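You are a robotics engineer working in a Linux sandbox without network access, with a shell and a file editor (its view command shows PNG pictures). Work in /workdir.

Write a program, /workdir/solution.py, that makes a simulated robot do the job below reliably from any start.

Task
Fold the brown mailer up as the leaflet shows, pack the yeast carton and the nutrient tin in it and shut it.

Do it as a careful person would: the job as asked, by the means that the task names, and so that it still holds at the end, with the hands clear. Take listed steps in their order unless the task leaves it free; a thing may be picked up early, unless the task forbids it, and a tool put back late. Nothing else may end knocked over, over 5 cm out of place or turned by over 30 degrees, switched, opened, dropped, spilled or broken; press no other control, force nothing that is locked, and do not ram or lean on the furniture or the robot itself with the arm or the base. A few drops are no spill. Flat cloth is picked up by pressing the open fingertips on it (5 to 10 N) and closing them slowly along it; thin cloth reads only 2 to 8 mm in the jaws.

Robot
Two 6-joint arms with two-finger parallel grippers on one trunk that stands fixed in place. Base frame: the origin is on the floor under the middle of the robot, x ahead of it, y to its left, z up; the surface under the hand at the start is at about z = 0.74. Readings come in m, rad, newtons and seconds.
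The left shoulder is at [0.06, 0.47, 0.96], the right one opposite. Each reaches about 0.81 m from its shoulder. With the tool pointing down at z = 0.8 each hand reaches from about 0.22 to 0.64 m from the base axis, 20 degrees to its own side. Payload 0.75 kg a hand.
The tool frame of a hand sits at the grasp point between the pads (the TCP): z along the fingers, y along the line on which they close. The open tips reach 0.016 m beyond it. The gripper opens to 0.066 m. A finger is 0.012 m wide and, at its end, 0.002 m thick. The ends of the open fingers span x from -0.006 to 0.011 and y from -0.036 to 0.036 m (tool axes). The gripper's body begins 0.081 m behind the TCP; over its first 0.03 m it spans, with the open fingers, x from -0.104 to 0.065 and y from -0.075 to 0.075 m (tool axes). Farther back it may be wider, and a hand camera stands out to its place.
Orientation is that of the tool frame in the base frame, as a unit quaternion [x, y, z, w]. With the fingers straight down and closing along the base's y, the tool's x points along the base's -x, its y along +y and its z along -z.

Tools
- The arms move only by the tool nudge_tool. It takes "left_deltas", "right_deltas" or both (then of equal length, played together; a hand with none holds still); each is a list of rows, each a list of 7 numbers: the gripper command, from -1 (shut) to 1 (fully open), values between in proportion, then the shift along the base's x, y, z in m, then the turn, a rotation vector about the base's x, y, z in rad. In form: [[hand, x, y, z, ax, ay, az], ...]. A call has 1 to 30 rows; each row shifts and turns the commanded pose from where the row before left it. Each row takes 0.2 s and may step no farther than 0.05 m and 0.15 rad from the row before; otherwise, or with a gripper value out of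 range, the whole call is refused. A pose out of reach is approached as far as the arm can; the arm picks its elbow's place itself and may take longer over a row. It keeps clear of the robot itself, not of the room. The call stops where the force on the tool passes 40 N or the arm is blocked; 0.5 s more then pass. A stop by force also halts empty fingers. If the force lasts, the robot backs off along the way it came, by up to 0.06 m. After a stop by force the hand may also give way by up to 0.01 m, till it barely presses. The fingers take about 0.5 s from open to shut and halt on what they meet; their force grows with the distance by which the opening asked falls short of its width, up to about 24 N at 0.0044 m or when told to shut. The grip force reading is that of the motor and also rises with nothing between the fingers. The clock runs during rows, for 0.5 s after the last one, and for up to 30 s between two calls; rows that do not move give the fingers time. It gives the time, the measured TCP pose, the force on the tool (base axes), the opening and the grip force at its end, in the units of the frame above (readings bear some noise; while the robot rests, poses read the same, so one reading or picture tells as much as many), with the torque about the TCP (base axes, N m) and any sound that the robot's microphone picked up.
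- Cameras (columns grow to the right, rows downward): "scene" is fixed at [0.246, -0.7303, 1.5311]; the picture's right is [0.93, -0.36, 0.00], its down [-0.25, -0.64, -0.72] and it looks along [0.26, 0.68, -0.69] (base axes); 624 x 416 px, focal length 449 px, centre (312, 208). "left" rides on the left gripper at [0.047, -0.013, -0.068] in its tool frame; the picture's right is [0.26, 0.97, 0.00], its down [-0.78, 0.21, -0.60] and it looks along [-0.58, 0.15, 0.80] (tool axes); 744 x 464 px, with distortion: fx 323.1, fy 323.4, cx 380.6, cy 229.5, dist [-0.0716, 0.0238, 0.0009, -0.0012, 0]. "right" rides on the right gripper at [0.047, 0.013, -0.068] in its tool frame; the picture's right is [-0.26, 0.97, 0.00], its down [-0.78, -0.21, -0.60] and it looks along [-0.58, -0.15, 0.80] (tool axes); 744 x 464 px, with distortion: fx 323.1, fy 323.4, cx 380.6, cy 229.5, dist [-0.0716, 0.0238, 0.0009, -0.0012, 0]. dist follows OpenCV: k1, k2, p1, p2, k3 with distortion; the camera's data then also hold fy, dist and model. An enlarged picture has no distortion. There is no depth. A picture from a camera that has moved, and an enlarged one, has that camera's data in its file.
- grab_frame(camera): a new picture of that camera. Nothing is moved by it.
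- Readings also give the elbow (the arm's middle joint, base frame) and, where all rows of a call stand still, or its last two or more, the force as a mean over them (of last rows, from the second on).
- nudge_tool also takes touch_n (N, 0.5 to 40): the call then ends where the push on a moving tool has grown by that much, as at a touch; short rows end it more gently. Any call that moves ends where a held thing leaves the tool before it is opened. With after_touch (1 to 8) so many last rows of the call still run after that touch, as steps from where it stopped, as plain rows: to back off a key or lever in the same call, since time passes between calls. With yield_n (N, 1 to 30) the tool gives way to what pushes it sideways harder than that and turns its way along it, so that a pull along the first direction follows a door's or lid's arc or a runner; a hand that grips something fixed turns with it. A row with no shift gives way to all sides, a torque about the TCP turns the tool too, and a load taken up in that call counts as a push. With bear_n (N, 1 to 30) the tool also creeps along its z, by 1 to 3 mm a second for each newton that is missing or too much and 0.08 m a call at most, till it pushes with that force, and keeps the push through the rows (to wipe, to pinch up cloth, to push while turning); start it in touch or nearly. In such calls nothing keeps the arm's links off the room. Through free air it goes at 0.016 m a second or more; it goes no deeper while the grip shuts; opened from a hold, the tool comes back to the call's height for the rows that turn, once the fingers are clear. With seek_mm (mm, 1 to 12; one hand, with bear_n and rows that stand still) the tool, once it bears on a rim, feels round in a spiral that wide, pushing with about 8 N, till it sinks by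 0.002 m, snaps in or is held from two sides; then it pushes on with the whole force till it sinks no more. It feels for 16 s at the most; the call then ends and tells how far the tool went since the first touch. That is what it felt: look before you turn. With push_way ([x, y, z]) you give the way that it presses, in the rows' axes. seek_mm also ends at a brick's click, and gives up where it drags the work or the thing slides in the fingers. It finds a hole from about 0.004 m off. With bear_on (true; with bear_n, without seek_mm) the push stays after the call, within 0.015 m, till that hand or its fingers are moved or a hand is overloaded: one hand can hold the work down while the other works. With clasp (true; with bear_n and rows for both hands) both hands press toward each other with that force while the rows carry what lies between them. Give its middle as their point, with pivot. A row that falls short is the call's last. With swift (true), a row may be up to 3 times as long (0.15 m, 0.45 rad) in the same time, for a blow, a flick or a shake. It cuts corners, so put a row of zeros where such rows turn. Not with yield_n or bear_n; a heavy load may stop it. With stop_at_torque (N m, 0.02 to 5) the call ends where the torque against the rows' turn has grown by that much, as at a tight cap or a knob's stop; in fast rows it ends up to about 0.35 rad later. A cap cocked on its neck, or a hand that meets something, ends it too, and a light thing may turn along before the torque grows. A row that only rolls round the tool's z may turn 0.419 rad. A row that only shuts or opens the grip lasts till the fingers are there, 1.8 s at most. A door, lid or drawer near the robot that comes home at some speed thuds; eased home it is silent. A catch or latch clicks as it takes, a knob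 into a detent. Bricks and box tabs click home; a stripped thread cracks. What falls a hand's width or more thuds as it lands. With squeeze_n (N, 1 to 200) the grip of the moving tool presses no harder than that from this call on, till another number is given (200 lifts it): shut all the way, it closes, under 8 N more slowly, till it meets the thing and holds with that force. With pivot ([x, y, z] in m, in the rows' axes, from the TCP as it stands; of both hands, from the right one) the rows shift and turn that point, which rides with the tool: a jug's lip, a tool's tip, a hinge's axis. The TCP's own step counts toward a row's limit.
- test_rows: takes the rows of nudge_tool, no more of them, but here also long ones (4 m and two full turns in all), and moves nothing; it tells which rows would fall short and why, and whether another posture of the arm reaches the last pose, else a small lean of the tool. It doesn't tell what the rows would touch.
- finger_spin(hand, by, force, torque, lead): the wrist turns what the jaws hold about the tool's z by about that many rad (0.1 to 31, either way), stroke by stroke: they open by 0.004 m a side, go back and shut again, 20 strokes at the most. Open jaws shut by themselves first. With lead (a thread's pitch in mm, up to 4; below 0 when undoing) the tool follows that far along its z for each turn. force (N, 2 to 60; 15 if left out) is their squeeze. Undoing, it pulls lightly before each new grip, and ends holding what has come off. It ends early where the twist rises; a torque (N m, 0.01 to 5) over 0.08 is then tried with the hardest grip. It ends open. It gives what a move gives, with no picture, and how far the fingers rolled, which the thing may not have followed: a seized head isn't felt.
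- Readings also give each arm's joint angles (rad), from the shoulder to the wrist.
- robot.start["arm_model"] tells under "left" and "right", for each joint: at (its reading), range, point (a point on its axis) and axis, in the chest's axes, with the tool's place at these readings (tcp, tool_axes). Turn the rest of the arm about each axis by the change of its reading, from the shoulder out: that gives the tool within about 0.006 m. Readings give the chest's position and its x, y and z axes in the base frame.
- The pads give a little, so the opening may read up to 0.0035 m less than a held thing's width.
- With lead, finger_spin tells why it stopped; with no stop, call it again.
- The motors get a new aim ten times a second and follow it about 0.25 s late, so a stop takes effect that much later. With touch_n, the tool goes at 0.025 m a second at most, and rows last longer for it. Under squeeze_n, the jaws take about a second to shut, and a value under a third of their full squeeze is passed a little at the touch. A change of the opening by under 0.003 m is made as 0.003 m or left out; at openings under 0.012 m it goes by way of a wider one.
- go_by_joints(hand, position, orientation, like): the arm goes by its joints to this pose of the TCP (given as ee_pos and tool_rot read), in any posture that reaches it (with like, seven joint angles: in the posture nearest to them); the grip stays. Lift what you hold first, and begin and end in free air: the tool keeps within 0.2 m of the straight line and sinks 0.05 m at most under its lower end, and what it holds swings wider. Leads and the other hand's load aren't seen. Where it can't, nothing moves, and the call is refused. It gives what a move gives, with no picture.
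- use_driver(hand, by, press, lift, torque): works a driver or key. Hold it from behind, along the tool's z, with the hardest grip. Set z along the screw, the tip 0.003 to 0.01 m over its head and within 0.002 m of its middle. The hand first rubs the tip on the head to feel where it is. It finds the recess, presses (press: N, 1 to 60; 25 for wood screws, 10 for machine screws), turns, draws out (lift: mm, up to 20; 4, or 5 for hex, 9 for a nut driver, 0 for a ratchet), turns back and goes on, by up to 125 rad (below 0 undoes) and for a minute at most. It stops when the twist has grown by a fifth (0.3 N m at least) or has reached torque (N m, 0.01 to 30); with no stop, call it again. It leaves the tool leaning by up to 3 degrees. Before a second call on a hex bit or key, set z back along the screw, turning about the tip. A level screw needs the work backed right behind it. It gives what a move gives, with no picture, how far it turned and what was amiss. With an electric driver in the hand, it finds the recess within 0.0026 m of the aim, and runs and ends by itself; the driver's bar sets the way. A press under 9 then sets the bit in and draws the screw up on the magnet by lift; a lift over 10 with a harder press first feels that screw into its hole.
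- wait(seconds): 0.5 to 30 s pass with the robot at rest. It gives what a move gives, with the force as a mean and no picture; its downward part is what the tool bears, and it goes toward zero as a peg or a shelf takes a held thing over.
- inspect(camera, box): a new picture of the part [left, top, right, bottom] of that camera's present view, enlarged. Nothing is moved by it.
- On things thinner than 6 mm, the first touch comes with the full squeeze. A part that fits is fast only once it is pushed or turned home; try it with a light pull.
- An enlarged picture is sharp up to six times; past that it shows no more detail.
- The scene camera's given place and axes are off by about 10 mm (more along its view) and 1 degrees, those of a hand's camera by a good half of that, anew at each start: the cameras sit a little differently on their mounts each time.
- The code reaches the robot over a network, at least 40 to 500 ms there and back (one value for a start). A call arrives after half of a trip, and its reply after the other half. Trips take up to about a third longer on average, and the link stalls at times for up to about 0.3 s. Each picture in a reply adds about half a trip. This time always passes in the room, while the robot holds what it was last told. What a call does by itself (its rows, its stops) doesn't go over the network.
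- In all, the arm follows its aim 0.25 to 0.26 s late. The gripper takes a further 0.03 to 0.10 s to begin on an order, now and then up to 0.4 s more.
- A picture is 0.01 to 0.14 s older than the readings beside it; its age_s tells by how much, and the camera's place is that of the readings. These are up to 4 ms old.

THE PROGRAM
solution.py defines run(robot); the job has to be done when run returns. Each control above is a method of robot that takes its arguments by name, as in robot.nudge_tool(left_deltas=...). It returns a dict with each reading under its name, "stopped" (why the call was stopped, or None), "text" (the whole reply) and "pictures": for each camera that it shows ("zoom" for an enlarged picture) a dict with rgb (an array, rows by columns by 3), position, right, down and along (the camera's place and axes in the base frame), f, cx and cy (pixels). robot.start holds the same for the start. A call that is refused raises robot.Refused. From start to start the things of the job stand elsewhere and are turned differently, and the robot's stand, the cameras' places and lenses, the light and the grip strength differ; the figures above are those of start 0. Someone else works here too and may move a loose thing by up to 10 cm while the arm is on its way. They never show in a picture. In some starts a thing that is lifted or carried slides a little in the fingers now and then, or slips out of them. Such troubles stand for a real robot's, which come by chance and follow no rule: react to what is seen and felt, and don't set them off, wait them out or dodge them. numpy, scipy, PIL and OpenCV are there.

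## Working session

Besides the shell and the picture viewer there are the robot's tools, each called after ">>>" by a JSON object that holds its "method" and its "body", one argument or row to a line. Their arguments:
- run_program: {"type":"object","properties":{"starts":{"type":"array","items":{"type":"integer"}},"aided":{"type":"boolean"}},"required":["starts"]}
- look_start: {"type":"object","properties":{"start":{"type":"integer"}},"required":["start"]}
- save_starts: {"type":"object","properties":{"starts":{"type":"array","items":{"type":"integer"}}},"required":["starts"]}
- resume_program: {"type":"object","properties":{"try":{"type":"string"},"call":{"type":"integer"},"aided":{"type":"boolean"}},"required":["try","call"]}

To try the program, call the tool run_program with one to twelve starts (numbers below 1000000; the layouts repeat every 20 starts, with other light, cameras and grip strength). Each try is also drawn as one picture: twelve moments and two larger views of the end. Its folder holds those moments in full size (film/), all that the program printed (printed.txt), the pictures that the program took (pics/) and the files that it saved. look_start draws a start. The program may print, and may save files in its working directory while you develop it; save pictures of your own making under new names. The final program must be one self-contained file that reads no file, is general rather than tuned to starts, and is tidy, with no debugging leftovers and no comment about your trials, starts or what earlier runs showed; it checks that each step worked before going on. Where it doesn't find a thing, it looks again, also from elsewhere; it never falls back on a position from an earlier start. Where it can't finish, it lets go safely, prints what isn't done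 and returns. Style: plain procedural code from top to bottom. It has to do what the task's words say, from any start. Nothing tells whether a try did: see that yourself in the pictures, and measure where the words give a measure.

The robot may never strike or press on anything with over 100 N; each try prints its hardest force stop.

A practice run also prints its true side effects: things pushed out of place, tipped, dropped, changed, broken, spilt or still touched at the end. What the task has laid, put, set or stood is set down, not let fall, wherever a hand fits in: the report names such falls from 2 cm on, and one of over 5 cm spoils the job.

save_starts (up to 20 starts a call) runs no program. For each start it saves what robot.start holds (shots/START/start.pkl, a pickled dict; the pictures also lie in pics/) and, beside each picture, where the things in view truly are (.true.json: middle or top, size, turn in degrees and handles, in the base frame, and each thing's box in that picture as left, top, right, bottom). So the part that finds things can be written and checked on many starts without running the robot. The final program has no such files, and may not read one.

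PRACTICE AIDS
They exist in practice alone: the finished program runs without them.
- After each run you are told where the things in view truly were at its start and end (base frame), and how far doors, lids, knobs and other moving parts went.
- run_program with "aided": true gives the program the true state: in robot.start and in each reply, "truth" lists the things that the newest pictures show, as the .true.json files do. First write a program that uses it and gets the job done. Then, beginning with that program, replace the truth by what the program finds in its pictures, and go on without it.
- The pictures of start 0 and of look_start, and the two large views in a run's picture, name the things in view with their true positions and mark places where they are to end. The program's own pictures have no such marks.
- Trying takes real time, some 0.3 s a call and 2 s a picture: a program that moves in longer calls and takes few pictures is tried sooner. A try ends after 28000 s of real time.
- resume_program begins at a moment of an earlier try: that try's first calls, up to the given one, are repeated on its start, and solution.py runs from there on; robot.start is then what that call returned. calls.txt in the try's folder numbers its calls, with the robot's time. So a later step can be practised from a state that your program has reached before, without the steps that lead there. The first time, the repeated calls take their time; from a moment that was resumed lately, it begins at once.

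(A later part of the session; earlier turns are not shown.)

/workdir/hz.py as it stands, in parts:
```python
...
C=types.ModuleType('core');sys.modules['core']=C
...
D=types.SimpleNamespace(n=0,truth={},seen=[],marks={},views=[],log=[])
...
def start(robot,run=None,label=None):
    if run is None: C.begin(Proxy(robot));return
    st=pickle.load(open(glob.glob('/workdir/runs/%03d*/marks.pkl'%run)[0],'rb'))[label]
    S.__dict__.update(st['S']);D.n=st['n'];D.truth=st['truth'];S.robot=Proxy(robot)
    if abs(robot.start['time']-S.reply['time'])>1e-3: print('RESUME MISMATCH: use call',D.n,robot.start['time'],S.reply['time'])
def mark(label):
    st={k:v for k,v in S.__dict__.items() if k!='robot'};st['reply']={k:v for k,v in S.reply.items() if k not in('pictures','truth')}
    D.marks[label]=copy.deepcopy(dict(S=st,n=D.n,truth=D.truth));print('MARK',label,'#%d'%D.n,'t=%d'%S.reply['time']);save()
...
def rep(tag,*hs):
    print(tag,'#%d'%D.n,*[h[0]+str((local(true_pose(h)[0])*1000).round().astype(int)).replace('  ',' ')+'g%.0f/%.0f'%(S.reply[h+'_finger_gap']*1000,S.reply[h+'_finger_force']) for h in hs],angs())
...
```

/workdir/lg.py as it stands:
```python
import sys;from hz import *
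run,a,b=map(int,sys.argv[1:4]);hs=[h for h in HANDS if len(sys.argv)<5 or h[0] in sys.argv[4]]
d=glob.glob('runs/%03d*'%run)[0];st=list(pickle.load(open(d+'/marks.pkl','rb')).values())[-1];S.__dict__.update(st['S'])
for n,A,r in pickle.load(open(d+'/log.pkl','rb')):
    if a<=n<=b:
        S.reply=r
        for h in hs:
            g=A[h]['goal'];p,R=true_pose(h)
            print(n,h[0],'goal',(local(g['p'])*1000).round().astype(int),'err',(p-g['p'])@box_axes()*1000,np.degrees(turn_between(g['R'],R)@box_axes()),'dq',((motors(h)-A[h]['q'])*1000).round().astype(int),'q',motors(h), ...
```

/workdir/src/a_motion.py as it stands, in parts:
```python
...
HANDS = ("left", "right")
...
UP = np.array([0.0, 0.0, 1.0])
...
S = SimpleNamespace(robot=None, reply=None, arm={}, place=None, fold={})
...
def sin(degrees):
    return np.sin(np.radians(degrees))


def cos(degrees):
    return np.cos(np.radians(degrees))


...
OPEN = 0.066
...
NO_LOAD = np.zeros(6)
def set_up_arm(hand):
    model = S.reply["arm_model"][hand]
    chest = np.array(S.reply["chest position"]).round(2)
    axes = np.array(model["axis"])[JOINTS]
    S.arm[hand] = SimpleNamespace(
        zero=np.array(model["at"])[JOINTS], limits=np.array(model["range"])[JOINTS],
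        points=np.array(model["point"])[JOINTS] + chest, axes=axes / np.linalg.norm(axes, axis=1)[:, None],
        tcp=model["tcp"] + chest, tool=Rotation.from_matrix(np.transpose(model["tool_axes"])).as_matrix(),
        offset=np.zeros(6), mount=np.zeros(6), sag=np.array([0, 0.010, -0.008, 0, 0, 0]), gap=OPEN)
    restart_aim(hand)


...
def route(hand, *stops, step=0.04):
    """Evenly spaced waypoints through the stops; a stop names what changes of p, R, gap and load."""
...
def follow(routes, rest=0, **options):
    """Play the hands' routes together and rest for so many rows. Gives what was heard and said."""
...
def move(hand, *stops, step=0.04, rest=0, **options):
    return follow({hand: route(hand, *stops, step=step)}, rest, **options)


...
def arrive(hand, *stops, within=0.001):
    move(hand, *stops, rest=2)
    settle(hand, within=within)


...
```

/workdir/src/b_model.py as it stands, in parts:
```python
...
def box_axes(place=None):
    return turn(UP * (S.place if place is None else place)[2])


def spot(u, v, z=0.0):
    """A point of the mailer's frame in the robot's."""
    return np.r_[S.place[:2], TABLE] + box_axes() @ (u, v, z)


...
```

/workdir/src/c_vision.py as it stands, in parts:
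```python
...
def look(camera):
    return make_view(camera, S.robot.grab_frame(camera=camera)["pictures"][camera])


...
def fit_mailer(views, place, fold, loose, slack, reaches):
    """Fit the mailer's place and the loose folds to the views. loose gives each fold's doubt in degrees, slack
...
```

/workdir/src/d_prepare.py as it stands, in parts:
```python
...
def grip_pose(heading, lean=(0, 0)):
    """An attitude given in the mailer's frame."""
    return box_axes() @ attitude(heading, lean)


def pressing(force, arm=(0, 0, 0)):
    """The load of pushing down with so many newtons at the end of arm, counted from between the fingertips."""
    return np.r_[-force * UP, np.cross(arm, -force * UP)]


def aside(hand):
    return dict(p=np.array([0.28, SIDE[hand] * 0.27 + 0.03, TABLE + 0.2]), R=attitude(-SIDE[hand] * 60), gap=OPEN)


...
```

>>> {"method": "run_program", "body": {
  "starts": [11],
  "aided": true
}}

```text
start 11: the program ran to its end; ended at 79 s after 52 calls; force stops 0; side effects: none; picture: runs/019_start11/film.png
truly, at the start (base frame, m): brown mailer middle [0.368, 0.081, 0.741], turned -47.0 degrees; yeast carton middle [0.334, 0.341, 0.749], turned -50.0 degrees; brown mailer inside top [0.371, 0.084, 0.743], turned -47.0 degrees; nutrient tin middle [0.303, -0.418, 0.749], turned 170.0 degrees; brown mailer left back ear middle [0.354, 0.229, 0.741], turned to 0.0 degrees (shut 90.0, open 0.0); brown mailer back wall middle [0.436, 0.144, 0.741], turned to -0.0 degrees (shut 90.0, open 0.0); brown mailer left outer wall middle [0.283, 0.171, 0.741], turned to 0.0 degrees (shut 90.0, open 0.0); brown mailer left wall top middle [0.26, 0.196, 0.741], turned to 0.0 degrees (shut 90.0, open 0.0); brown mailer left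 lid wing middle [0.43, 0.283, 0.741], turned to 0.0 degrees (shut 90.0, open 0.0); brown mailer lid middle [0.501, 0.206, 0.741], turned to -0.0 degrees (shut 90.0, open 0.0); brown mailer left inner wall middle [0.237, 0.22, 0.741], turned to 0.0 degrees (shut 90.0, open 0.0); brown mailer left front ear middle [0.222, 0.104, 0.741], turned to -0.0 degrees (shut 90.0, open 0.0); brown mailer front wall middle [0.302, 0.018, 0.741], turned to 0.0 degrees (shut 90.0, open 0.0); brown mailer right back ear middle [0.515, 0.058, 0.741], turned to 0.0 degrees (shut 90.0, open 0.0); brown mailer tuck flap middle [0.564, 0.265, 0.741], turned to -0.0 degrees (shut 90.0, open 0.0); brown mailer right lid wing middle [0.574, 0.131, 0.741], turned to 0.0 degrees (shut 90.0, open 0.0)
truly, at the end (base frame, m): brown mailer middle [0.323, 0.03, 0.742], turned -86.0 degrees; yeast carton middle [0.334, 0.341, 0.749], turned -50.0 degrees; brown mailer inside top [0.327, 0.03, 0.743], turned -86.0 degrees; nutrient tin middle [0.303, -0.418, 0.749], turned 170.0 degrees; brown mailer right inner wall middle [0.336, -0.16, 0.742], turned to 0.0 degrees (shut 90.0, open 0.0); brown mailer left inner wall middle [0.309, 0.221, 0.742], turned to 0.0 degrees (shut 90.0, open 0.0); brown mailer right wall top middle [0.334, -0.127, 0.742], turned to 0.0 degrees (shut 90.0, open 0.0); brown mailer left wall top middle [0.312, 0.188, 0.742], turned to 0.0 degrees (shut 90.0, open 0.0); brown mailer right outer wall middle [0.331, -0.093, 0.741], turned to -0.0 degrees (shut 90.0, open 0.0); brown mailer left outer wall middle [0.314, 0.154, 0.741], turned to -0.0 degrees (shut 90.0, open 0.0); brown mailer right back ear middle [0.421, -0.08, 0.742], turned to 0.0 degrees (shut 90.0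, open 0.0); brown mailer left back ear middle [0.405, 0.154, 0.742], turned to 0.0 degrees (shut 90.0, open 0.0); brown mailer right front ear middle [0.241, -0.093, 0.742], turned to 0.0 degrees (shut 90.0, open 0.0); brown mailer left front ear middle [0.224, 0.141, 0.742], turned to 0.0 degrees (shut 90.0, open 0.0); brown mailer right lid wing middle [0.513, -0.061, 0.742], turned to 0.0 degrees (shut 90.0, open 0.0); brown mailer left lid wing middle [0.498, 0.148, 0.742], turned to 0.0 degrees (shut 90.0, open 0.0)
truly, parts that move: brown mailer left back ear turns from 90 (shut) to 0 (open) degrees: 0 at the start, 0 to 0 on the way, 0 at the end; brown mailer back wall turns from 90 (shut) to 0 (open) degrees: -0 at the start, -0 to -0 on the way, 0 at the end; brown mailer left outer wall turns from 90 (shut) to 0 (open) degrees: 0 at the start, 0 to 0 on the way, -0 at the end; brown mailer left wall top turns from 90 (shut) to 0 (open) degrees: 0 at the start, 0 to 0 on the way, 0 at the end; brown mailer left lid wing turns from 90 (shut) to 0 (open) degrees: 0 at the start, 0 to 0 on the way, 0 at the end; brown mailer lid turns from 90 (shut) to 0 (open) degrees: -0 at the start, -0 to -0 on the way, -0 at the end; brown mailer left inner wall turns from 90 (shut) to 0 (open) degrees: 0 at the start, 0 to 0 on the way, 0 at the end; brown mailer left front ear turns from 90 (shut) to 0 (open) degrees: -0 at the start, -0 to -0 on the way, 0 at the end
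left [-0.8 -0.5 -7.1] [1.1 1.5 0.3]
right [-1.3  0.1 -9.1] [-1.3  1.1 -0.3]
True [371.4  86.7  42.7]  @368,81,43
slid #12 l[ 18 101 50]g0/18 r[-57 -87 56]g0/19  @334,34,11
True [337.1  40.3  10.7]  @334,34,11
slid #22 l[-10 102 51]g0/19 r[-32 -98 49]g0/18  @326,31,6
True [329.1  38.    5.8]  @326,31,6
slid #30 l[-15 104 49]g0/19 r[-26 -99 49]g0/18  @323,30,4
True [325.7  36.8   3.5]  @323,30,4
True [323.9  28.7   3.7]  @323,30,4
[ -9.5   0.4  -1.8  45.2 -14.3   7.5] [-3.2 -3.1  5.3  3.5 -3.2 -0.5] [ -2.2 -21.4   0.6  -0.8   0.8  -5.9]
[-21.1  -1.8   3.5  34.9   9.2 -16.3] [ 4.6 -1.3 -9.  -1.8  7.4 -2.1] [  0.4 -17.7 -12.   -2.5   1.5   0.7]
MARK cal #52 t=78
```

```bash
cd /workdir && python3 lg.py 19 1 60 | cut -c1-150
```

```text
3 l goal [-26 274 200] err [-1.1 -7.3 -4.7] [-1.7  1.7  1.9] dq [-1 20 -1  0 -1 -3] q [ 0.7 -0.2  2.1  0.   1.2 -0.4] F [ 6 -6  0] g66/0
3 r goal [ -61 -265  200] err [-2.5 -3.2 -9.6] [-0.2  3.1 -1.1] dq [-4 29  0  1  1 -2] q [ 0.8 -0.   2.   0.   1.2 -0.2] F [ 1  2 -8] g66/0
7 l goal [  2 144  18] err [-1.9 -0.9 -8.4] [-0.4  1.7  2.8] dq [ 2 25 -2  1  5 -3] q [0.8 0.5 2.  0.2 0.6 0.7] F [0 2 5] g0/18
7 r goal [ 62 -47  18] err [ -4.  -10.5 -15. ] [-0.5  2.8 -0.7] dq [ 2 21 14  2 -3 -7] q [0.9 0.9 1.2 0.1 1.  0.9] F [ -7 -10   8] g0/18
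8 l goal [  2 144  18] err [ 0.3 -1.6 -6.4] [-0.8  1.1  2.9] dq [ 1 19 -1 -3 -2  0] q [0.8 0.5 2.  0.2 0.6 0.7] F [ 4 -5 -7] g0/17
8 r goal [ 62 -47  18] err [ 2.  -6.7 -8.9] [ 0.3  2.3 -1.5] dq [-2 21 -8  2  1  5] q [0.9 0.9 1.1 0.1 1.  0.9] F [-5 -5 -4] g0/18
9 l goal [  2 144  18] err [ 2.7 -3.3 -0.7] [-1.6  0.9  3.4] dq [-4  5  1  7 -2 -4] q [0.8 0.4 2.  0.2 0.6 0.7] F [ 5 -7 -7] g0/17
9 r goal [ 62 -47  18] err [ 1.2 -6.2 -7.6] [ 0.3  2.4 -1.5] dq [-1 19 -9  4  5  5] q [0.9 0.9 1.1 0.1 1.  0.9] F [13 17 -6] g0/18
10 l goal [  2 144  18] err [ 2.8 -3.3 -0.7] [-1.6  0.8  3.5] dq [-3  4  2  4 -5  1] q [0.8 0.4 2.  0.2 0.6 0.7] F [ 6 -8 -8] g0/17
10 r goal [ 62 -47  18] err [ 2.7 -5.2 -2.1] [ 0.2  1.6 -1.5] dq [  3   9  -9 -10   6  14] q [0.9 0.9 1.1 0.1 1.  0.9] F [14 17 -7] g0/19
11 l goal [ 21 106   3] err [ 3.2 -5.5 -0.8] [-1.7  0.4  3. ] dq [ 2  6 -3 -6 -8  6] q [0.8 0.6 1.8 0.2 0.6 0.7] F [-7 12 11] g0/17
11 r goal [-64 -76   3] err [-6.2 -4.2  0.5] [-0.1  2.6 -1.7] dq [11 -4  6 19 14  0] q [1.1 0.6 1.7 0.1 0.7 1. ] F [10 10  3] g0/18
12 l goal [ 21 106  53] err [ 1.1 -4.4 -1.6] [-1.4  0.8  2.7] dq [ 3  7 -1 -9 -3  7] q [0.8 0.5 1.8 0.1 0.8 0.7] F [ 0  1 -9] g0/18
12 r goal [-64 -76  53] err [ 0.9 -5.3  3. ] [ 0.7  1.3 -1.5] dq [  2 -14  15   0  -8   2] q [1.1 0.5 1.7 0.1 0.8 1. ] F [-2 -1 -8] g0/19
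13 l goal [-26 274 200] err [ 0.4 -6.7  2.3] [-2.6  0.2  2. ] dq [-1 -7  1 -6 -5  3] q [ 0.7 -0.2  2.1 -0.   1.2 -0.4] F [ 9 -8 -1] g66/0
13 r goal [ -61 -265  200] err [-3.5 -2.9  5.7] [ 1.6  1.1 -1.5] dq [ -2 -22   4   2   3   6] q [ 0.8 -0.1  2.   0.   1.2 -0.2] F [ 8 10 -1] g66/0
17 l goal [ -9 110  18] err [ 2.6 -4.2  1.6] [-1.7  0.5  2.9] dq [ 1 -2  3 -7 -5  3] q [0.9 0.5 1.9 0.1 0.6 0.8] F [1 0 5] g0/19
17 r goal [ -3 -90  18] err [ 2.5 -6.6  6. ] [ 1.4  1.3 -1.7] dq [ -6 -22  21  12 -11 -10] q [1.  0.6 1.6 0.1 0.8 0.9] F [-2 -4  5] g0/19
18 l goal [ -9 110  18] err [ 2.6 -4.2  1.6] [-1.7  0.5  2.9] dq [ 1 -2  3 -7 -5  3] q [0.9 0.5 1.9 0.1 0.6 0.8] F [0 1 6] g0/18
18 r goal [ -3 -90  18] err [ 3.1 -4.6  3.3] [ 0.5  1.5 -1.7] dq [-1 -4 -5 -3 10  6] q [1.  0.7 1.6 0.1 0.8 0.9] F [ -8 -14   4] g0/18
19 l goal [ -9 110  18] err [ 2.6 -4.2  1.6] [-1.7  0.5  2.9] dq [ 1 -2  3 -7 -5  3] q [0.9 0.5 1.9 0.1 0.6 0.8] F [0 1 5] g0/18
19 r goal [ -3 -90  18] err [ 4.4 -3.3  2.5] [ 0.8  1.1 -1.7] dq [ 0 -2 -4 -4 -1  6] q [1.  0.7 1.6 0.1 0.8 0.9] F [3 3 5] g0/18
20 l goal [ -9 110  18] err [ 2.6 -4.2  1.6] [-1.7  0.5  2.9] dq [ 1 -2  3 -7 -5  3] q [0.9 0.5 1.9 0.1 0.6 0.8] F [0 0 5] g0/19
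20 r goal [ -3 -90  18] err [ 2.7 -3.9 -0.9] [ 0.6  1.3 -1.6] dq [ 2  2  1 -2 -8  5] q [1.  0.7 1.6 0.1 0.8 0.9] F [-2 -3  4] g0/19
21 l goal [ -8 108   3] err [ 1.4 -4.1 -1. ] [-1.2  1.1  2.7] dq [ 1  8 -7 -2  9 -3] q [0.9 0.5 1.9 0.2 0.6 0.7] F [-8  8 11] g0/19
21 r goal [-39 -89   3] err [-1.9 -2.2  0.5] [ 0.7  2.  -1.8] dq [ 6 -1  3 16  0 -1] q [1.  0.6 1.7 0.1 0.7 0.9] F [12  8  6] g0/19
22 l goal [ -8 108  53] err [ 1.9 -4.2 -0.7] [-1.6  1.3  2.8] dq [-4  8 -5  4  4 -6] q [0.9 0.4 1.9 0.1 0.7 0.8] F [-1  0 -9] g0/19
22 r goal [-39 -89  53] err [-0.9 -4.2 -3.2] [-0.1  2.  -1.1] dq [ 5  9 -3  2  7 -2] q [1.  0.5 1.7 0.1 0.8 1. ] F [ 0 -1 -8] g0/18
23 l goal [-26 274 200] err [-0.4 -7.3  2.9] [-2.7  0.5  2.4] dq [-1 -6 -2 -1  0  8] q [ 0.7 -0.2  2.1 -0.   1.2 -0.4] F [ 9 -8  0] g66/0
23 r goal [ -61 -265  200] err [-1.8 -1.9  1.9] [ 1.3  1.3 -0.9] dq [-1 -7  0  0 -1 -3] q [ 0.8 -0.1  2.  -0.   1.2 -0.2] F [ 9 10 -1] g66/0
27 l goal [-13 109  18] err [ 1.6 -7.4  2.1] [-1.8  0.8  3.1] dq [ 5  2 -7 -1  2  8] q [0.9 0.5 1.9 0.2 0.6 0.8] F [ 0 -1  6] g0/19
27 r goal [-16 -91  18] err [ 0.5 -4.5  0.5] [ 0.6  1.6 -1.6] dq [ 2 -4  6  4 -4  1] q [1.  0.6 1.6 0.1 0.8 0.9] F [-2 -3  5] g0/18
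28 l goal [-13 109  18] err [ 3.4 -6.3  1.9] [-1.9  0.8  3.4] dq [-1  2 -6  2 -1  4] q [0.9 0.5 1.9 0.2 0.6 0.8] F [ 3 -6 -6] g0/19
28 r goal [-16 -91  18] err [ 0.4 -4.6  0.1] [ 0.6  1.6 -1.6] dq [ 2 -3  7  5 -5  1] q [1.  0.6 1.6 0.1 0.7 0.9] F [-2 -3  6] g0/18
29 l goal [-12 108   3] err [ 1.8 -0.4 -0.8] [-0.9  0.9  2.6] dq [-3  2  3 -8  6 -5] q [0.9 0.5 1.9 0.2 0.6 0.8] F [-8  9 14] g0/19
29 r goal [-35 -91   3] err [-1.1 -2.1  0.3] [ 0.5  2.  -1.5] dq [ 6  2 -4 12  7 -4] q [1.  0.6 1.7 0.1 0.7 0.9] F [12 10  4] g0/18
30 l goal [-12 108  53] err [ 1.2 -1.3 -2.2] [-1.3  1.3  2.7] dq [-5  5  5  1  0 -9] q [0.9 0.4 1.9 0.1 0.7 0.8] F [ -1   0 -10] g0/19
30 r goal [-35 -91  53] err [ 1.4 -4.3 -3.6] [ 0.1  1.8 -1.3] dq [ 2 11 -5 -1  3  0] q [1.  0.5 1.7 0.1 0.8 0.9] F [-1 -2 -8] g0/18
31 l goal [-26 274 200] err [-2.7 -4.9  0.4] [-2.2  0.6  1.7] dq [ 2 -9  9 -7 -1 -1] q [ 0.7 -0.2  2.2 -0.   1.2 -0.4] F [ 6 -6 -3] g66/0
31 r goal [ -61 -265  200] err [ 0.4 -2.7  3.1] [ 1.1  1.2 -1. ] dq [-5 -4 -7 -4  4 -4] q [ 0.8 -0.1  2.  -0.   1.2 -0.2] F [ 8  9 -1] g66/0
35 l goal [-47 168 130] err [-3.  -4.7  0.8] [-1.8  1.1  2.1] dq [ 4 -5  5 -5  0  1] q [ 0.9  0.1  2.  -0.   1.   0.2] F [-5  8  0] g66/0
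35 r goal [ -48 -152  130] err [ 0.9 -3.7  0.4] [ 0.5  1.4 -1.2] dq [ 1 -1 -1 -8 -1  4] q [ 1.   0.3  1.8 -0.   1.1  0.1] F [ -6 -11   1] g66/0
38 l goal [-57 138  70] err [ 7.3 -3.4  3.2] [-1.4  0.   3. ] dq [ -4  -5   5   0  -4 -12] q [0.7 0.3 2.2 0.8 0.7 0.1] F [ 0 -1  4] g66/0
38 r goal [ -58 -122   70] err [ 7.9 -1.1  4.9] [ 1.3  0.8 -1.3] dq [ -6   1 -12  -6   7  -2] q [0.8 0.4 1.9 0.7 0.8 0.2] F [2 3 5] g66/0
41 l goal [ 43 198  80] err [-3.   0.8 -3.6] [-1.5  1.5  1.9] dq [ -3  -1   4  -2   0 -12] q [ 0.9  0.3  2.1 -0.7  0.8 -0.1] F [  8 -10  -6] g66/0
41 r goal [  42 -182   80] err [ 1.6 -7.2 -2.9] [ 0.   1.5 -1.5] dq [-1  5 -7 -1 -2 -6] q [ 1.   0.5  1.8 -0.6  0.9 -0.2] F [ 6  7 -6] g66/0
44 l goal [123 138 100] err [ 0.9 -1.2  0.4] [-2.2  0.9  2.5] dq [-4 -4 10  2 -4 -3] q [ 0.7  0.4  1.7  0.   0.8 -1.9] F [-11   8   1] g66/0
44 r goal [ 122 -122  100] err [ 2.3 -6.3 -0.7] [ 0.6  1.5 -1.3] dq [ 0  4 -7 -6  6  6] q [ 0.8  0.6  1.4  0.   0.9 -1.9] F [-13 -12   1] g66/0
47 l goal [ 53 138  70] err [ 5.9 -3.1  2.7] [-1.4  0.3  2.6] dq [-2 -1  2 -6  2 -6] q [ 0.5  0.5  1.8  0.6  0.9 -1.6] F [ 1 -2  3] g66/0
47 r goal [  52 -122   70] err [ 6.6 -2.7  3.8] [ 1.2  0.9 -1.3] dq [ -1   6 -15  -8   6   9] q [ 0.7  0.7  1.5  0.6  1.1 -1.5] F [2 1 4] g66/0
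50 l goal [  3 208  70] err [9.5 3.3 2.6] [-0.4 -0.1  3.5] dq [-3 -8  5  1 -2 -8] q [ 0.4  0.2  2.5  1.5  0.6 -2.2] F [ 9 -4 -8] g66/0
50 r goal [   2 -192   70] err [ 8.4 -2.4  4.6] [ 1.2 -0.2 -1.6] dq [ 1 -1 -8 -9 -1  3] q [ 0.6  0.3  2.2  1.4  0.6 -1.9] F [11  7 -7] g66/0
```

```bash
cd /workdir
sed -i 's/sag=np.array(\[0, 0.010, -0.008, 0, 0, 0\])/sag=np.array([0, -0.018, -0.005, 0, 0, 0])/' src/a_motion.py && cat > src/e_fold.py <<'E'


# ---------------------------------------------------------------- folding

def lever_up(hand, crease, way, length, heading, top=45, force=8, pinch=0.003):
    """Start a flat panel: one finger presses inside its crease, the other takes its cut edge, and the hand tips over."""
    way = np.r_[way, 0.0]
    heel = np.r_[crease, BOARD] + way * (length + 0.003 - OPEN)

    def posed(angle, gap=None):
        toe = np.r_[crease, BOARD / 2] + length * (way * cos(angle) + UP * sin(angle)) + 0.0012 * (way * sin(angle) - UP * cos(angle))
        span = toe - heel - 0.002 * sin(angle) * UP
        tilt = np.degrees(np.arctan2(span[2], span @ way))
        width = np.linalg.norm(span)
        half = box_axes() @ span / width * (gap or width) / 2
        return dict(p=spot(*heel) + 0.002 * sin(angle) * UP + half, R=grip_pose(heading, tilt * way[:2]), gap=gap or width - pinch, load=pressing(force, -half))

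    flat = posed(0, OPEN)
    arrive(hand, dict(flat, p=flat["p"] + 0.04 * UP, load=NO_LOAD), dict(p=flat["p"] + 0.008 * UP, step=0.012))
    move(hand, dict(p=flat["p"], step=0.003), flat)
    rep('down', hand)
    move(hand, posed(0), rest=2)
    rep('shut', hand)
    for a in (15, 30, top):
        move(hand, *[posed(angle) for angle in np.arange(a - 10, a + 1, 5)], rest=12 if a == top else 0)
        S.robot.grab_frame(camera=hand)
        rep(a, hand)
    move(hand, dict(load=NO_LOAD), dict(p=S.arm[hand].goal["p"] + 0.07 * UP, gap=OPEN, step=0.015))
E
cat >> hz.py <<'E'
C.rep=rep;C.peek=peek;C.mark=mark;C.D=D;C.angs=angs;C.local=local
E
cat > solution.py <<'E'
import sys; sys.path.insert(0,'/workdir')
from hz import *
def run(robot):
    start(robot,19,'cal')
    follow({h:route(h,aside(h)) for h in HANDS})
    for h,cr,way,L,hd in (('left',(-0.0615,0.105),(-1,0),0.057,-90),('left',(0,0.1611),(0,1),0.0576,0),('right',(0,-0.1611),(0,-1),0.0576,0),('right',(0.0615,-0.105),(1,0),0.057,90)):
        lever_up(h,cr,way,L,hd)
        move(h,aside(h),rest=2);v=look(h);rep('free')
        loose={n:10 for n in ('front','back','left inner','right inner')}
        for n,t in (('front','front wall'),('back','back wall'),('left inner','left inner wall'),('right inner','right inner wall')): S.fold[n]=D.truth[t]['now']
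        f=fit_mailer([v],S.place,S.fold,loose,(0.005,0.0007,0.003),(12,8,5,3,3));S.place,S.fold=f.place,f.fold;print(S.place*[1000,1000,57.3],[round(S.fold[n],1) for n in loose],f.count,f.share)
    mark('lifted')
E
```

```text
(no output)
```

>>> {"method": "resume_program", "body": {
  "try": "runs/019_start11",
  "call": 52,
  "aided": true
}}

```text
start 11: the program ran to its end; ended at 169 s after 59 calls; force stops 0; side effects: none; picture: runs/020_start11/film.png
truly, at the start (base frame, m): brown mailer middle [0.368, 0.081, 0.741], turned -47.0 degrees; yeast carton middle [0.334, 0.341, 0.749], turned -50.0 degrees; brown mailer inside top [0.371, 0.084, 0.743], turned -47.0 degrees; nutrient tin middle [0.303, -0.418, 0.749], turned 170.0 degrees; brown mailer left back ear middle [0.354, 0.229, 0.741], turned to 0.0 degrees (shut 90.0, open 0.0); brown mailer back wall middle [0.436, 0.144, 0.741], turned to -0.0 degrees (shut 90.0, open 0.0); brown mailer left outer wall middle [0.283, 0.171, 0.741], turned to 0.0 degrees (shut 90.0, open 0.0); brown mailer left wall top middle [0.26, 0.196, 0.741], turned to 0.0 degrees (shut 90.0, open 0.0); brown mailer left lid wing middle [0.43, 0.283, 0.741], turned to 0.0 degrees (shut 90.0, open 0.0); brown mailer lid middle [0.501, 0.206, 0.741], turned to -0.0 degrees (shut 90.0, open 0.0); brown mailer left inner wall middle [0.237, 0.22, 0.741], turned to 0.0 degrees (shut 90.0, open 0.0); brown mailer left front ear middle [0.222, 0.104, 0.741], turned to -0.0 degrees (shut 90.0, open 0.0); brown mailer front wall middle [0.302, 0.018, 0.741], turned to 0.0 degrees (shut 90.0, open 0.0); brown mailer right back ear middle [0.515, 0.058, 0.741], turned to 0.0 degrees (shut 90.0, open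 0.0); brown mailer tuck flap middle [0.564, 0.265, 0.741], turned to -0.0 degrees (shut 90.0, open 0.0); brown mailer right lid wing middle [0.574, 0.131, 0.741], turned to 0.0 degrees (shut 90.0, open 0.0)
truly, at the end (base frame, m): brown mailer middle [0.323, 0.032, 0.742], turned -86.0 degrees; yeast carton middle [0.334, 0.341, 0.749], turned -50.0 degrees; brown mailer inside top [0.327, 0.033, 0.743], turned -86.0 degrees; nutrient tin middle [0.303, -0.418, 0.749], turned 170.0 degrees; brown mailer right inner wall middle [0.337, -0.157, 0.75], turned to 17.4 degrees (shut 90.0, open 0.0); brown mailer right wall top middle [0.334, -0.125, 0.742], turned to 0.0 degrees (shut 90.0, open 0.0); brown mailer left inner wall middle [0.31, 0.223, 0.742], turned to 0.0 degrees (shut 90.0, open 0.0); brown mailer right front ear middle [0.241, -0.091, 0.742], turned to 0.0 degrees (shut 90.0, open 0.0); brown mailer right outer wall middle [0.332, -0.091, 0.741], turned to -0.0 degrees (shut 90.0, open 0.0); brown mailer left wall top middle [0.312, 0.19, 0.742], turned to 0.0 degrees (shut 90.0, open 0.0); brown mailer left outer wall middle [0.315, 0.156, 0.742], turned to 0.0 degrees (shut 90.0, open 0.0); brown mailer left front ear middle [0.225, 0.143, 0.742], turned to 0.0 degrees (shut 90.0, open 0.0); brown mailer left back ear middle [0.406, 0.156, 0.742], turned to 0.0 degrees (shut 90.0, open 0.0); brown mailer right back ear middle [0.422, -0.078, 0.742], turned to 0.0 degrees (shut 90.0, open 0.0); brown mailer front wall middle [0.232, 0.026, 0.742], turned to 0.0 degrees (shut 90.0, open 0.0); brown mailer left lid wing middle [0.499, 0.15, 0.742], turned to 0.0 degrees (shut 90.0, open 0.0)
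truly, parts that move: brown mailer left back ear turns from 90 (shut) to 0 (open) degrees: 0 at the start, 0 to 0 on the way, 0 at the end; brown mailer back wall turns from 90 (shut) to 0 (open) degrees: -0 at the start, -0 to 0.3 on the way, 0.2 at the end; brown mailer left outer wall turns from 90 (shut) to 0 (open) degrees: 0 at the start, 0 to 0 on the way, 0 at the end; brown mailer left wall top turns from 90 (shut) to 0 (open) degrees: 0 at the start, 0 to 0 on the way, 0 at the end; brown mailer left lid wing turns from 90 (shut) to 0 (open) degrees: 0 at the start, 0 to 0 on the way, 0 at the end; brown mailer lid turns from 90 (shut) to 0 (open) degrees: -0 at the start, -0.4 to -0 on the way, -0.3 at the end; brown mailer left inner wall turns from 90 (shut) to 0 (open) degrees: 0 at the start, 0 to 0 on the way, 0 at the end; brown mailer left front ear turns from 90 (shut) to 0 (open) degrees: -0 at the start, -0 to -0 on the way, 0 at the end
RESUME MISMATCH: use call 52 78.8 78.3
TXT #54 left hand out of reach, approached as far as the arm can: row 6 (row 6: the arm would meet the robot's body; short by 0.013 m and 0.035 rad)
TXT #56 left hand out of reach, approached as far as the arm can: row 1 (row 1: the arm would meet the robot's body; short by 0.006 m and 0.0 rad)
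TXT #57 left hand out of reach, approached as far as the arm can: row 1 (row 1: the arm would meet the robot's body; short by 0.01 m and 0.017 rad)
TXT #58 left hand out of reach, approached as far as the arm can: row 1 (row 1: the arm would meet the robot's body; short by 0.006 m and 0.0 rad)
TXT #59 left hand out of reach, approached as far as the arm can: row 4 (row 4: the arm would meet the robot's body; short by 0.005 m and 0.017 rad)
down #59 l[-83 104 51]g66/0  @323,30,4
shut #60 l[-79 98 53]g60/0  @323,30,4
15 #62 l[-75 100 58]g60/0  @323,30,4
30 #64 l[-68 102 62]g60/0  @323,30,4
45 #66 l[-61 105 63]g57/0  @323,30,4
free #69  @323,30,4
[323.2  28.    3.7] [np.float64(0.8), np.float64(0.0), np.float64(-0.8), np.float64(0.0)] 449 1.0
down #75 l[ -4 205 30]g64/0  @323,30,4
shut #76 l[ -4 204 28]g60/0  @323,30,4
15 #78 l[ -7 201 31]g60/0  @323,30,4
30 #80 l[ -8 195 32]g60/0  @323,30,4
45 #82 l[ -9 191 31]g57/0  @323,30,4
free #85  @323,30,4
[323.1  28.2   3.7] [np.float64(0.7), np.float64(0.0), np.float64(-0.7), np.float64(0.0)] 437 1.0
down #87 r[  1 -189  1]g65/0  @323,30,4
shut #88 r[  2 -188  1]g62/5  @323,29,4
15 #90 r[  1 -187  9]g62/5 riw=9 rwt=5 @323,29,4
30 #92 r[  2 -185  16]g62/7 riw=20 rwt=8 @323,29,4
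45 #94 r[  1 -180  22]g60/9 riw=39 rwt=3 @323,30,4
free #97 riw=17 @323,33,4
[323.9  30.8   3.5] [np.float64(0.3), np.float64(-0.0), np.float64(0.0), np.float64(16.9)] 412 1.0
down #101 r[ 89 -104  1]g66/0 riw=17 @323,33,4
shut #102 r[ 88 -103  1]g64/7 riw=17 @323,33,4
15 #104 r[ 85 -104  8]g60/0 riw=17 @323,33,4
30 #106 r[ 83 -104  15]g59/0 riw=17 @323,33,4
45 #108 r[ 77 -104  20]g54/0 riw=17 @323,33,4
free #111 riw=17 @323,32,4
[324.3  30.3   3.7] [np.float64(0.0), np.float64(-0.0), np.float64(0.0), np.float64(17.0)] 411 1.0
MARK lifted #111 t=168
```

```bash
cd /workdir && ls && wc -l src/*.py hz.py && cat src/a_motion.py
```

```text
__pycache__
ba.py
cal1.py
cal2.py
dev.py
fitj.py
fitj2.py
fitj3.py
hz.py
kin.py
lg.py
pics
rect.py
runs
sh.sh
shots
solution.py
src
start0
t1.py
t2.py
t3.py
tools_sheet.py
top.py
v
vis.py
  197 src/a_motion.py
  110 src/b_model.py
  196 src/c_vision.py
   67 src/d_prepare.py
   28 src/e_fold.py
   65 hz.py
  663 total
"""Fold the mailer as its leaflet shows, pack the carton and the tin, and shut the lid.

Lengths are in metres, folds and leans in degrees. The mailer's frame has its origin on the table
under the middle of the base, u toward the lid, v to the left and z up.
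"""
from types import SimpleNamespace

import cv2
import numpy as np
from scipy.optimize import least_squares
from scipy.spatial.transform import Rotation

HANDS = ("left", "right")
SIDE = {"left": 1, "right": -1}
OTHER = {"left": "right", "right": "left"}
TABLE = 0.74
UP = np.array([0.0, 0.0, 1.0])

# What the program knows: the robot, its last reply, the arms, the mailer's pose and its folds.
S = SimpleNamespace(robot=None, reply=None, arm={}, place=None, fold={})


class Unfinished(Exception):
    """A step could not be brought about."""


def turn(vector):
    return Rotation.from_rotvec(vector).as_matrix()


def turn_between(old, new):
    return Rotation.from_matrix(new @ old.T).as_rotvec()


def sin(degrees):
    return np.sin(np.radians(degrees))


def cos(degrees):
    return np.cos(np.radians(degrees))


# ---------------------------------------------------------------- arms

JOINTS = [0, 1, 3, 4, 5, 6]
TIP = np.array([0.0, 0.0, 0.016])  # from the TCP to the middle between the fingertips
OPEN = 0.066
STIFFNESS = np.array([43, 120, 227, 10.4, 37, 10.4])  # N m per rad of lag behind the aim
STICTION = np.array([3, 16, 6, 3, 5, 3]) * 1e-3  # lag that a turning joint keeps
DEAD_BAND = np.array([1.2, 1.2, 1.5, 3, 2.5, 6]) * 1e-3
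NO_LOAD = np.zeros(6)


def set_up_arm(hand):
    model = S.reply["arm_model"][hand]
    chest = np.array(S.reply["chest position"]).round(2)
    axes = np.array(model["axis"])[JOINTS]
    S.arm[hand] = SimpleNamespace(
        zero=np.array(model["at"])[JOINTS], limits=np.array(model["range"])[JOINTS],
        points=np.array(model["point"])[JOINTS] + chest, axes=axes / np.linalg.norm(axes, axis=1)[:, None],
        tcp=model["tcp"] + chest, tool=Rotation.from_matrix(np.transpose(model["tool_axes"])).as_matrix(),
        offset=np.zeros(6), mount=np.zeros(6), sag=np.array([0, -0.018, -0.005, 0, 0, 0]), gap=OPEN)
    restart_aim(hand)


def forward(arm, q):
    """Fingertip middle, tool axes and Jacobian at the joint angles q."""
    R, t, points, axes = np.eye(3), np.zeros(3), [], []
    for point, axis, step in zip(arm.points, arm.axes, turn(arm.axes * (q - arm.zero)[:, None])):
        points.append(R @ point + t)
        axes.append(R @ axis)
        t, R = t + R @ (point - step @ point), R @ step
    p = R @ (arm.tcp + arm.tool @ TIP) + t
    return p, R @ arm.tool, np.vstack([np.cross(axes, p - np.array(points)).T, np.transpose(axes)])


def inverse(arm, p, R, q):
    for _ in range(40):
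        at, axes, J = forward(arm, q)
        miss = np.r_[p - at, turn_between(axes, R)]
        if np.abs(miss).max() < 1e-5:
            return q
        step = np.linalg.solve(J.T @ J + 1e-6 * np.eye(6), J.T @ miss)
        q = q + step * min(1, 0.3 / np.abs(step).max())
    raise Unfinished("a pose lies out of the arm's reach")


def read_pose(hand):
    R = Rotation.from_quat(S.reply[hand + "_tool_rot"]).as_matrix()
    return S.reply[hand + "_ee_pos"] + R @ TIP, R


def motors(hand):
    return inverse(S.arm[hand], *read_pose(hand), np.array(S.reply[hand + "_joint angles"])[JOINTS])


def true_pose(hand):
    return forward(S.arm[hand], motors(hand) + S.arm[hand].offset)[:2]


def restart_aim(hand):
    """Take the arm as it stands for what it was told."""
    arm = S.arm[hand]
    p, R = true_pose(hand)
    arm.told, arm.q, arm.stuck, arm.way = read_pose(hand), motors(hand), motors(hand), np.zeros(6)
    arm.goal = dict(p=p, R=R, gap=arm.gap, load=NO_LOAD)


def take_post(hand, p, R):
    """Go by the joints to a pose in free air; from then on the arm's commanded pose is known exactly."""
    S.reply = S.robot.go_by_joints(hand=hand, position=(p - R @ TIP).tolist(), orientation=Rotation.from_matrix(R).as_quat().tolist())
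    restart_aim(hand)
    S.arm[hand].told = (p, R)


def route(hand, *stops, step=0.04):
    """Evenly spaced waypoints through the stops; a stop names what changes of p, R, gap and load."""
    points, last = [], S.arm[hand].goal
    for stop in stops:
        goal = {**last, **stop}
        swing = turn_between(last["R"], goal["R"])
        pace = goal.pop("step", step)
        count = int(max(np.linalg.norm(goal["p"] - last["p"]) / pace, np.linalg.norm(swing) / min(0.13, 8 * pace),
                        np.linalg.norm(goal["load"] - last["load"]) / 3) + 0.999) or 1
        for share in np.arange(1, count + 1) / count:
            point = {key: last[key] + (goal[key] - last[key]) * share for key in ("p", "gap", "load")}
            points.append(dict(point, R=turn(swing * share) @ last["R"]))
        last = goal
    return points


def rows_for(hand, points):
    """Rows that aim past each waypoint by what the soft joints lag under friction, weight and load."""
    arm, rows = S.arm[hand], []
    for point in points:
        arm.q = inverse(arm, point["p"], point["R"], arm.q + arm.offset) - arm.offset
        ahead = arm.q - arm.stuck
        turning = (np.abs(ahead) > DEAD_BAND) | (ahead * arm.way > 1e-4)
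        arm.way, arm.stuck = np.where(turning, np.sign(ahead), arm.way), np.where(turning, arm.q, arm.stuck)
        arm.turned |= turning
        torque = forward(arm, arm.q)[2].T @ point["load"]
        p, R, _ = forward(arm, arm.stuck + arm.sag + STICTION * arm.way + torque / STIFFNESS)
        shift, swing = p - R @ TIP - arm.told[0] + arm.told[1] @ TIP, turn_between(arm.told[1], R)
        count = int(max(np.linalg.norm(shift) / 0.049, np.linalg.norm(swing) / 0.149)) + 1
        grip = np.clip(2 * point["gap"] / OPEN - 1, -1, 1)
        rows += [np.r_[grip, shift / count, swing / count].tolist()] * count
        arm.told, arm.goal, arm.gap = (p, R), point, point["gap"]
    return rows


def follow(routes, rest=0, **options):
    """Play the hands' routes together and rest for so many rows. Gives what was heard and said."""
    for hand in routes:
        S.arm[hand].turned = np.zeros(6, bool)
    rows = {hand: rows_for(hand, points) for hand, points in routes.items()}
    count, text = max(map(len, rows.values())) + rest, ""
    for own in rows.values():
        own += [[own[-1][0]] + [0.0] * 6] * (count - len(own))
    for first in range(0, count, 30):
        S.reply = S.robot.nudge_tool(**{hand + "_deltas": own[first:first + 30] for hand, own in rows.items()}, **options)
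        text += S.reply["text"]
        if S.reply["stopped"]:
            for hand in routes:
                restart_aim(hand)
            break
    return text


def move(hand, *stops, step=0.04, rest=0, **options):
    return follow({hand: route(hand, *stops, step=step)}, rest, **options)


def settle(*hands, within=0.001):
    """In free air, learn the arms' sag from where they rest, and correct until they are at their goals."""
    for _ in range(4):
        off = []
        for hand in hands:
            arm, q = S.arm[hand], motors(hand)
            arm.sag = arm.sag + 0.7 * arm.turned * np.clip(arm.stuck - q, -0.02, 0.02)
            arm.stuck, arm.turned = q, np.zeros(6, bool)
            if np.linalg.norm(true_pose(hand)[0] - arm.goal["p"]) > within:
                off.append(hand)
        if not off:
            return
        follow({hand: [S.arm[hand].goal] for hand in off}, rest=1)


def arrive(hand, *stops, within=0.001):
    move(hand, *stops, rest=2)
    settle(hand, within=within)


def attitude(heading, lean=(0, 0)):
    """Tool pointing down, its camera looking toward heading, then leant so that the fingers point
    by lean = (along x, along y) degrees away from the vertical."""
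    down = np.diag([-1.0, 1.0, -1.0])
    return turn(np.radians([lean[1], -lean[0], 0])) @ turn(UP * np.radians(heading)) @ down
```

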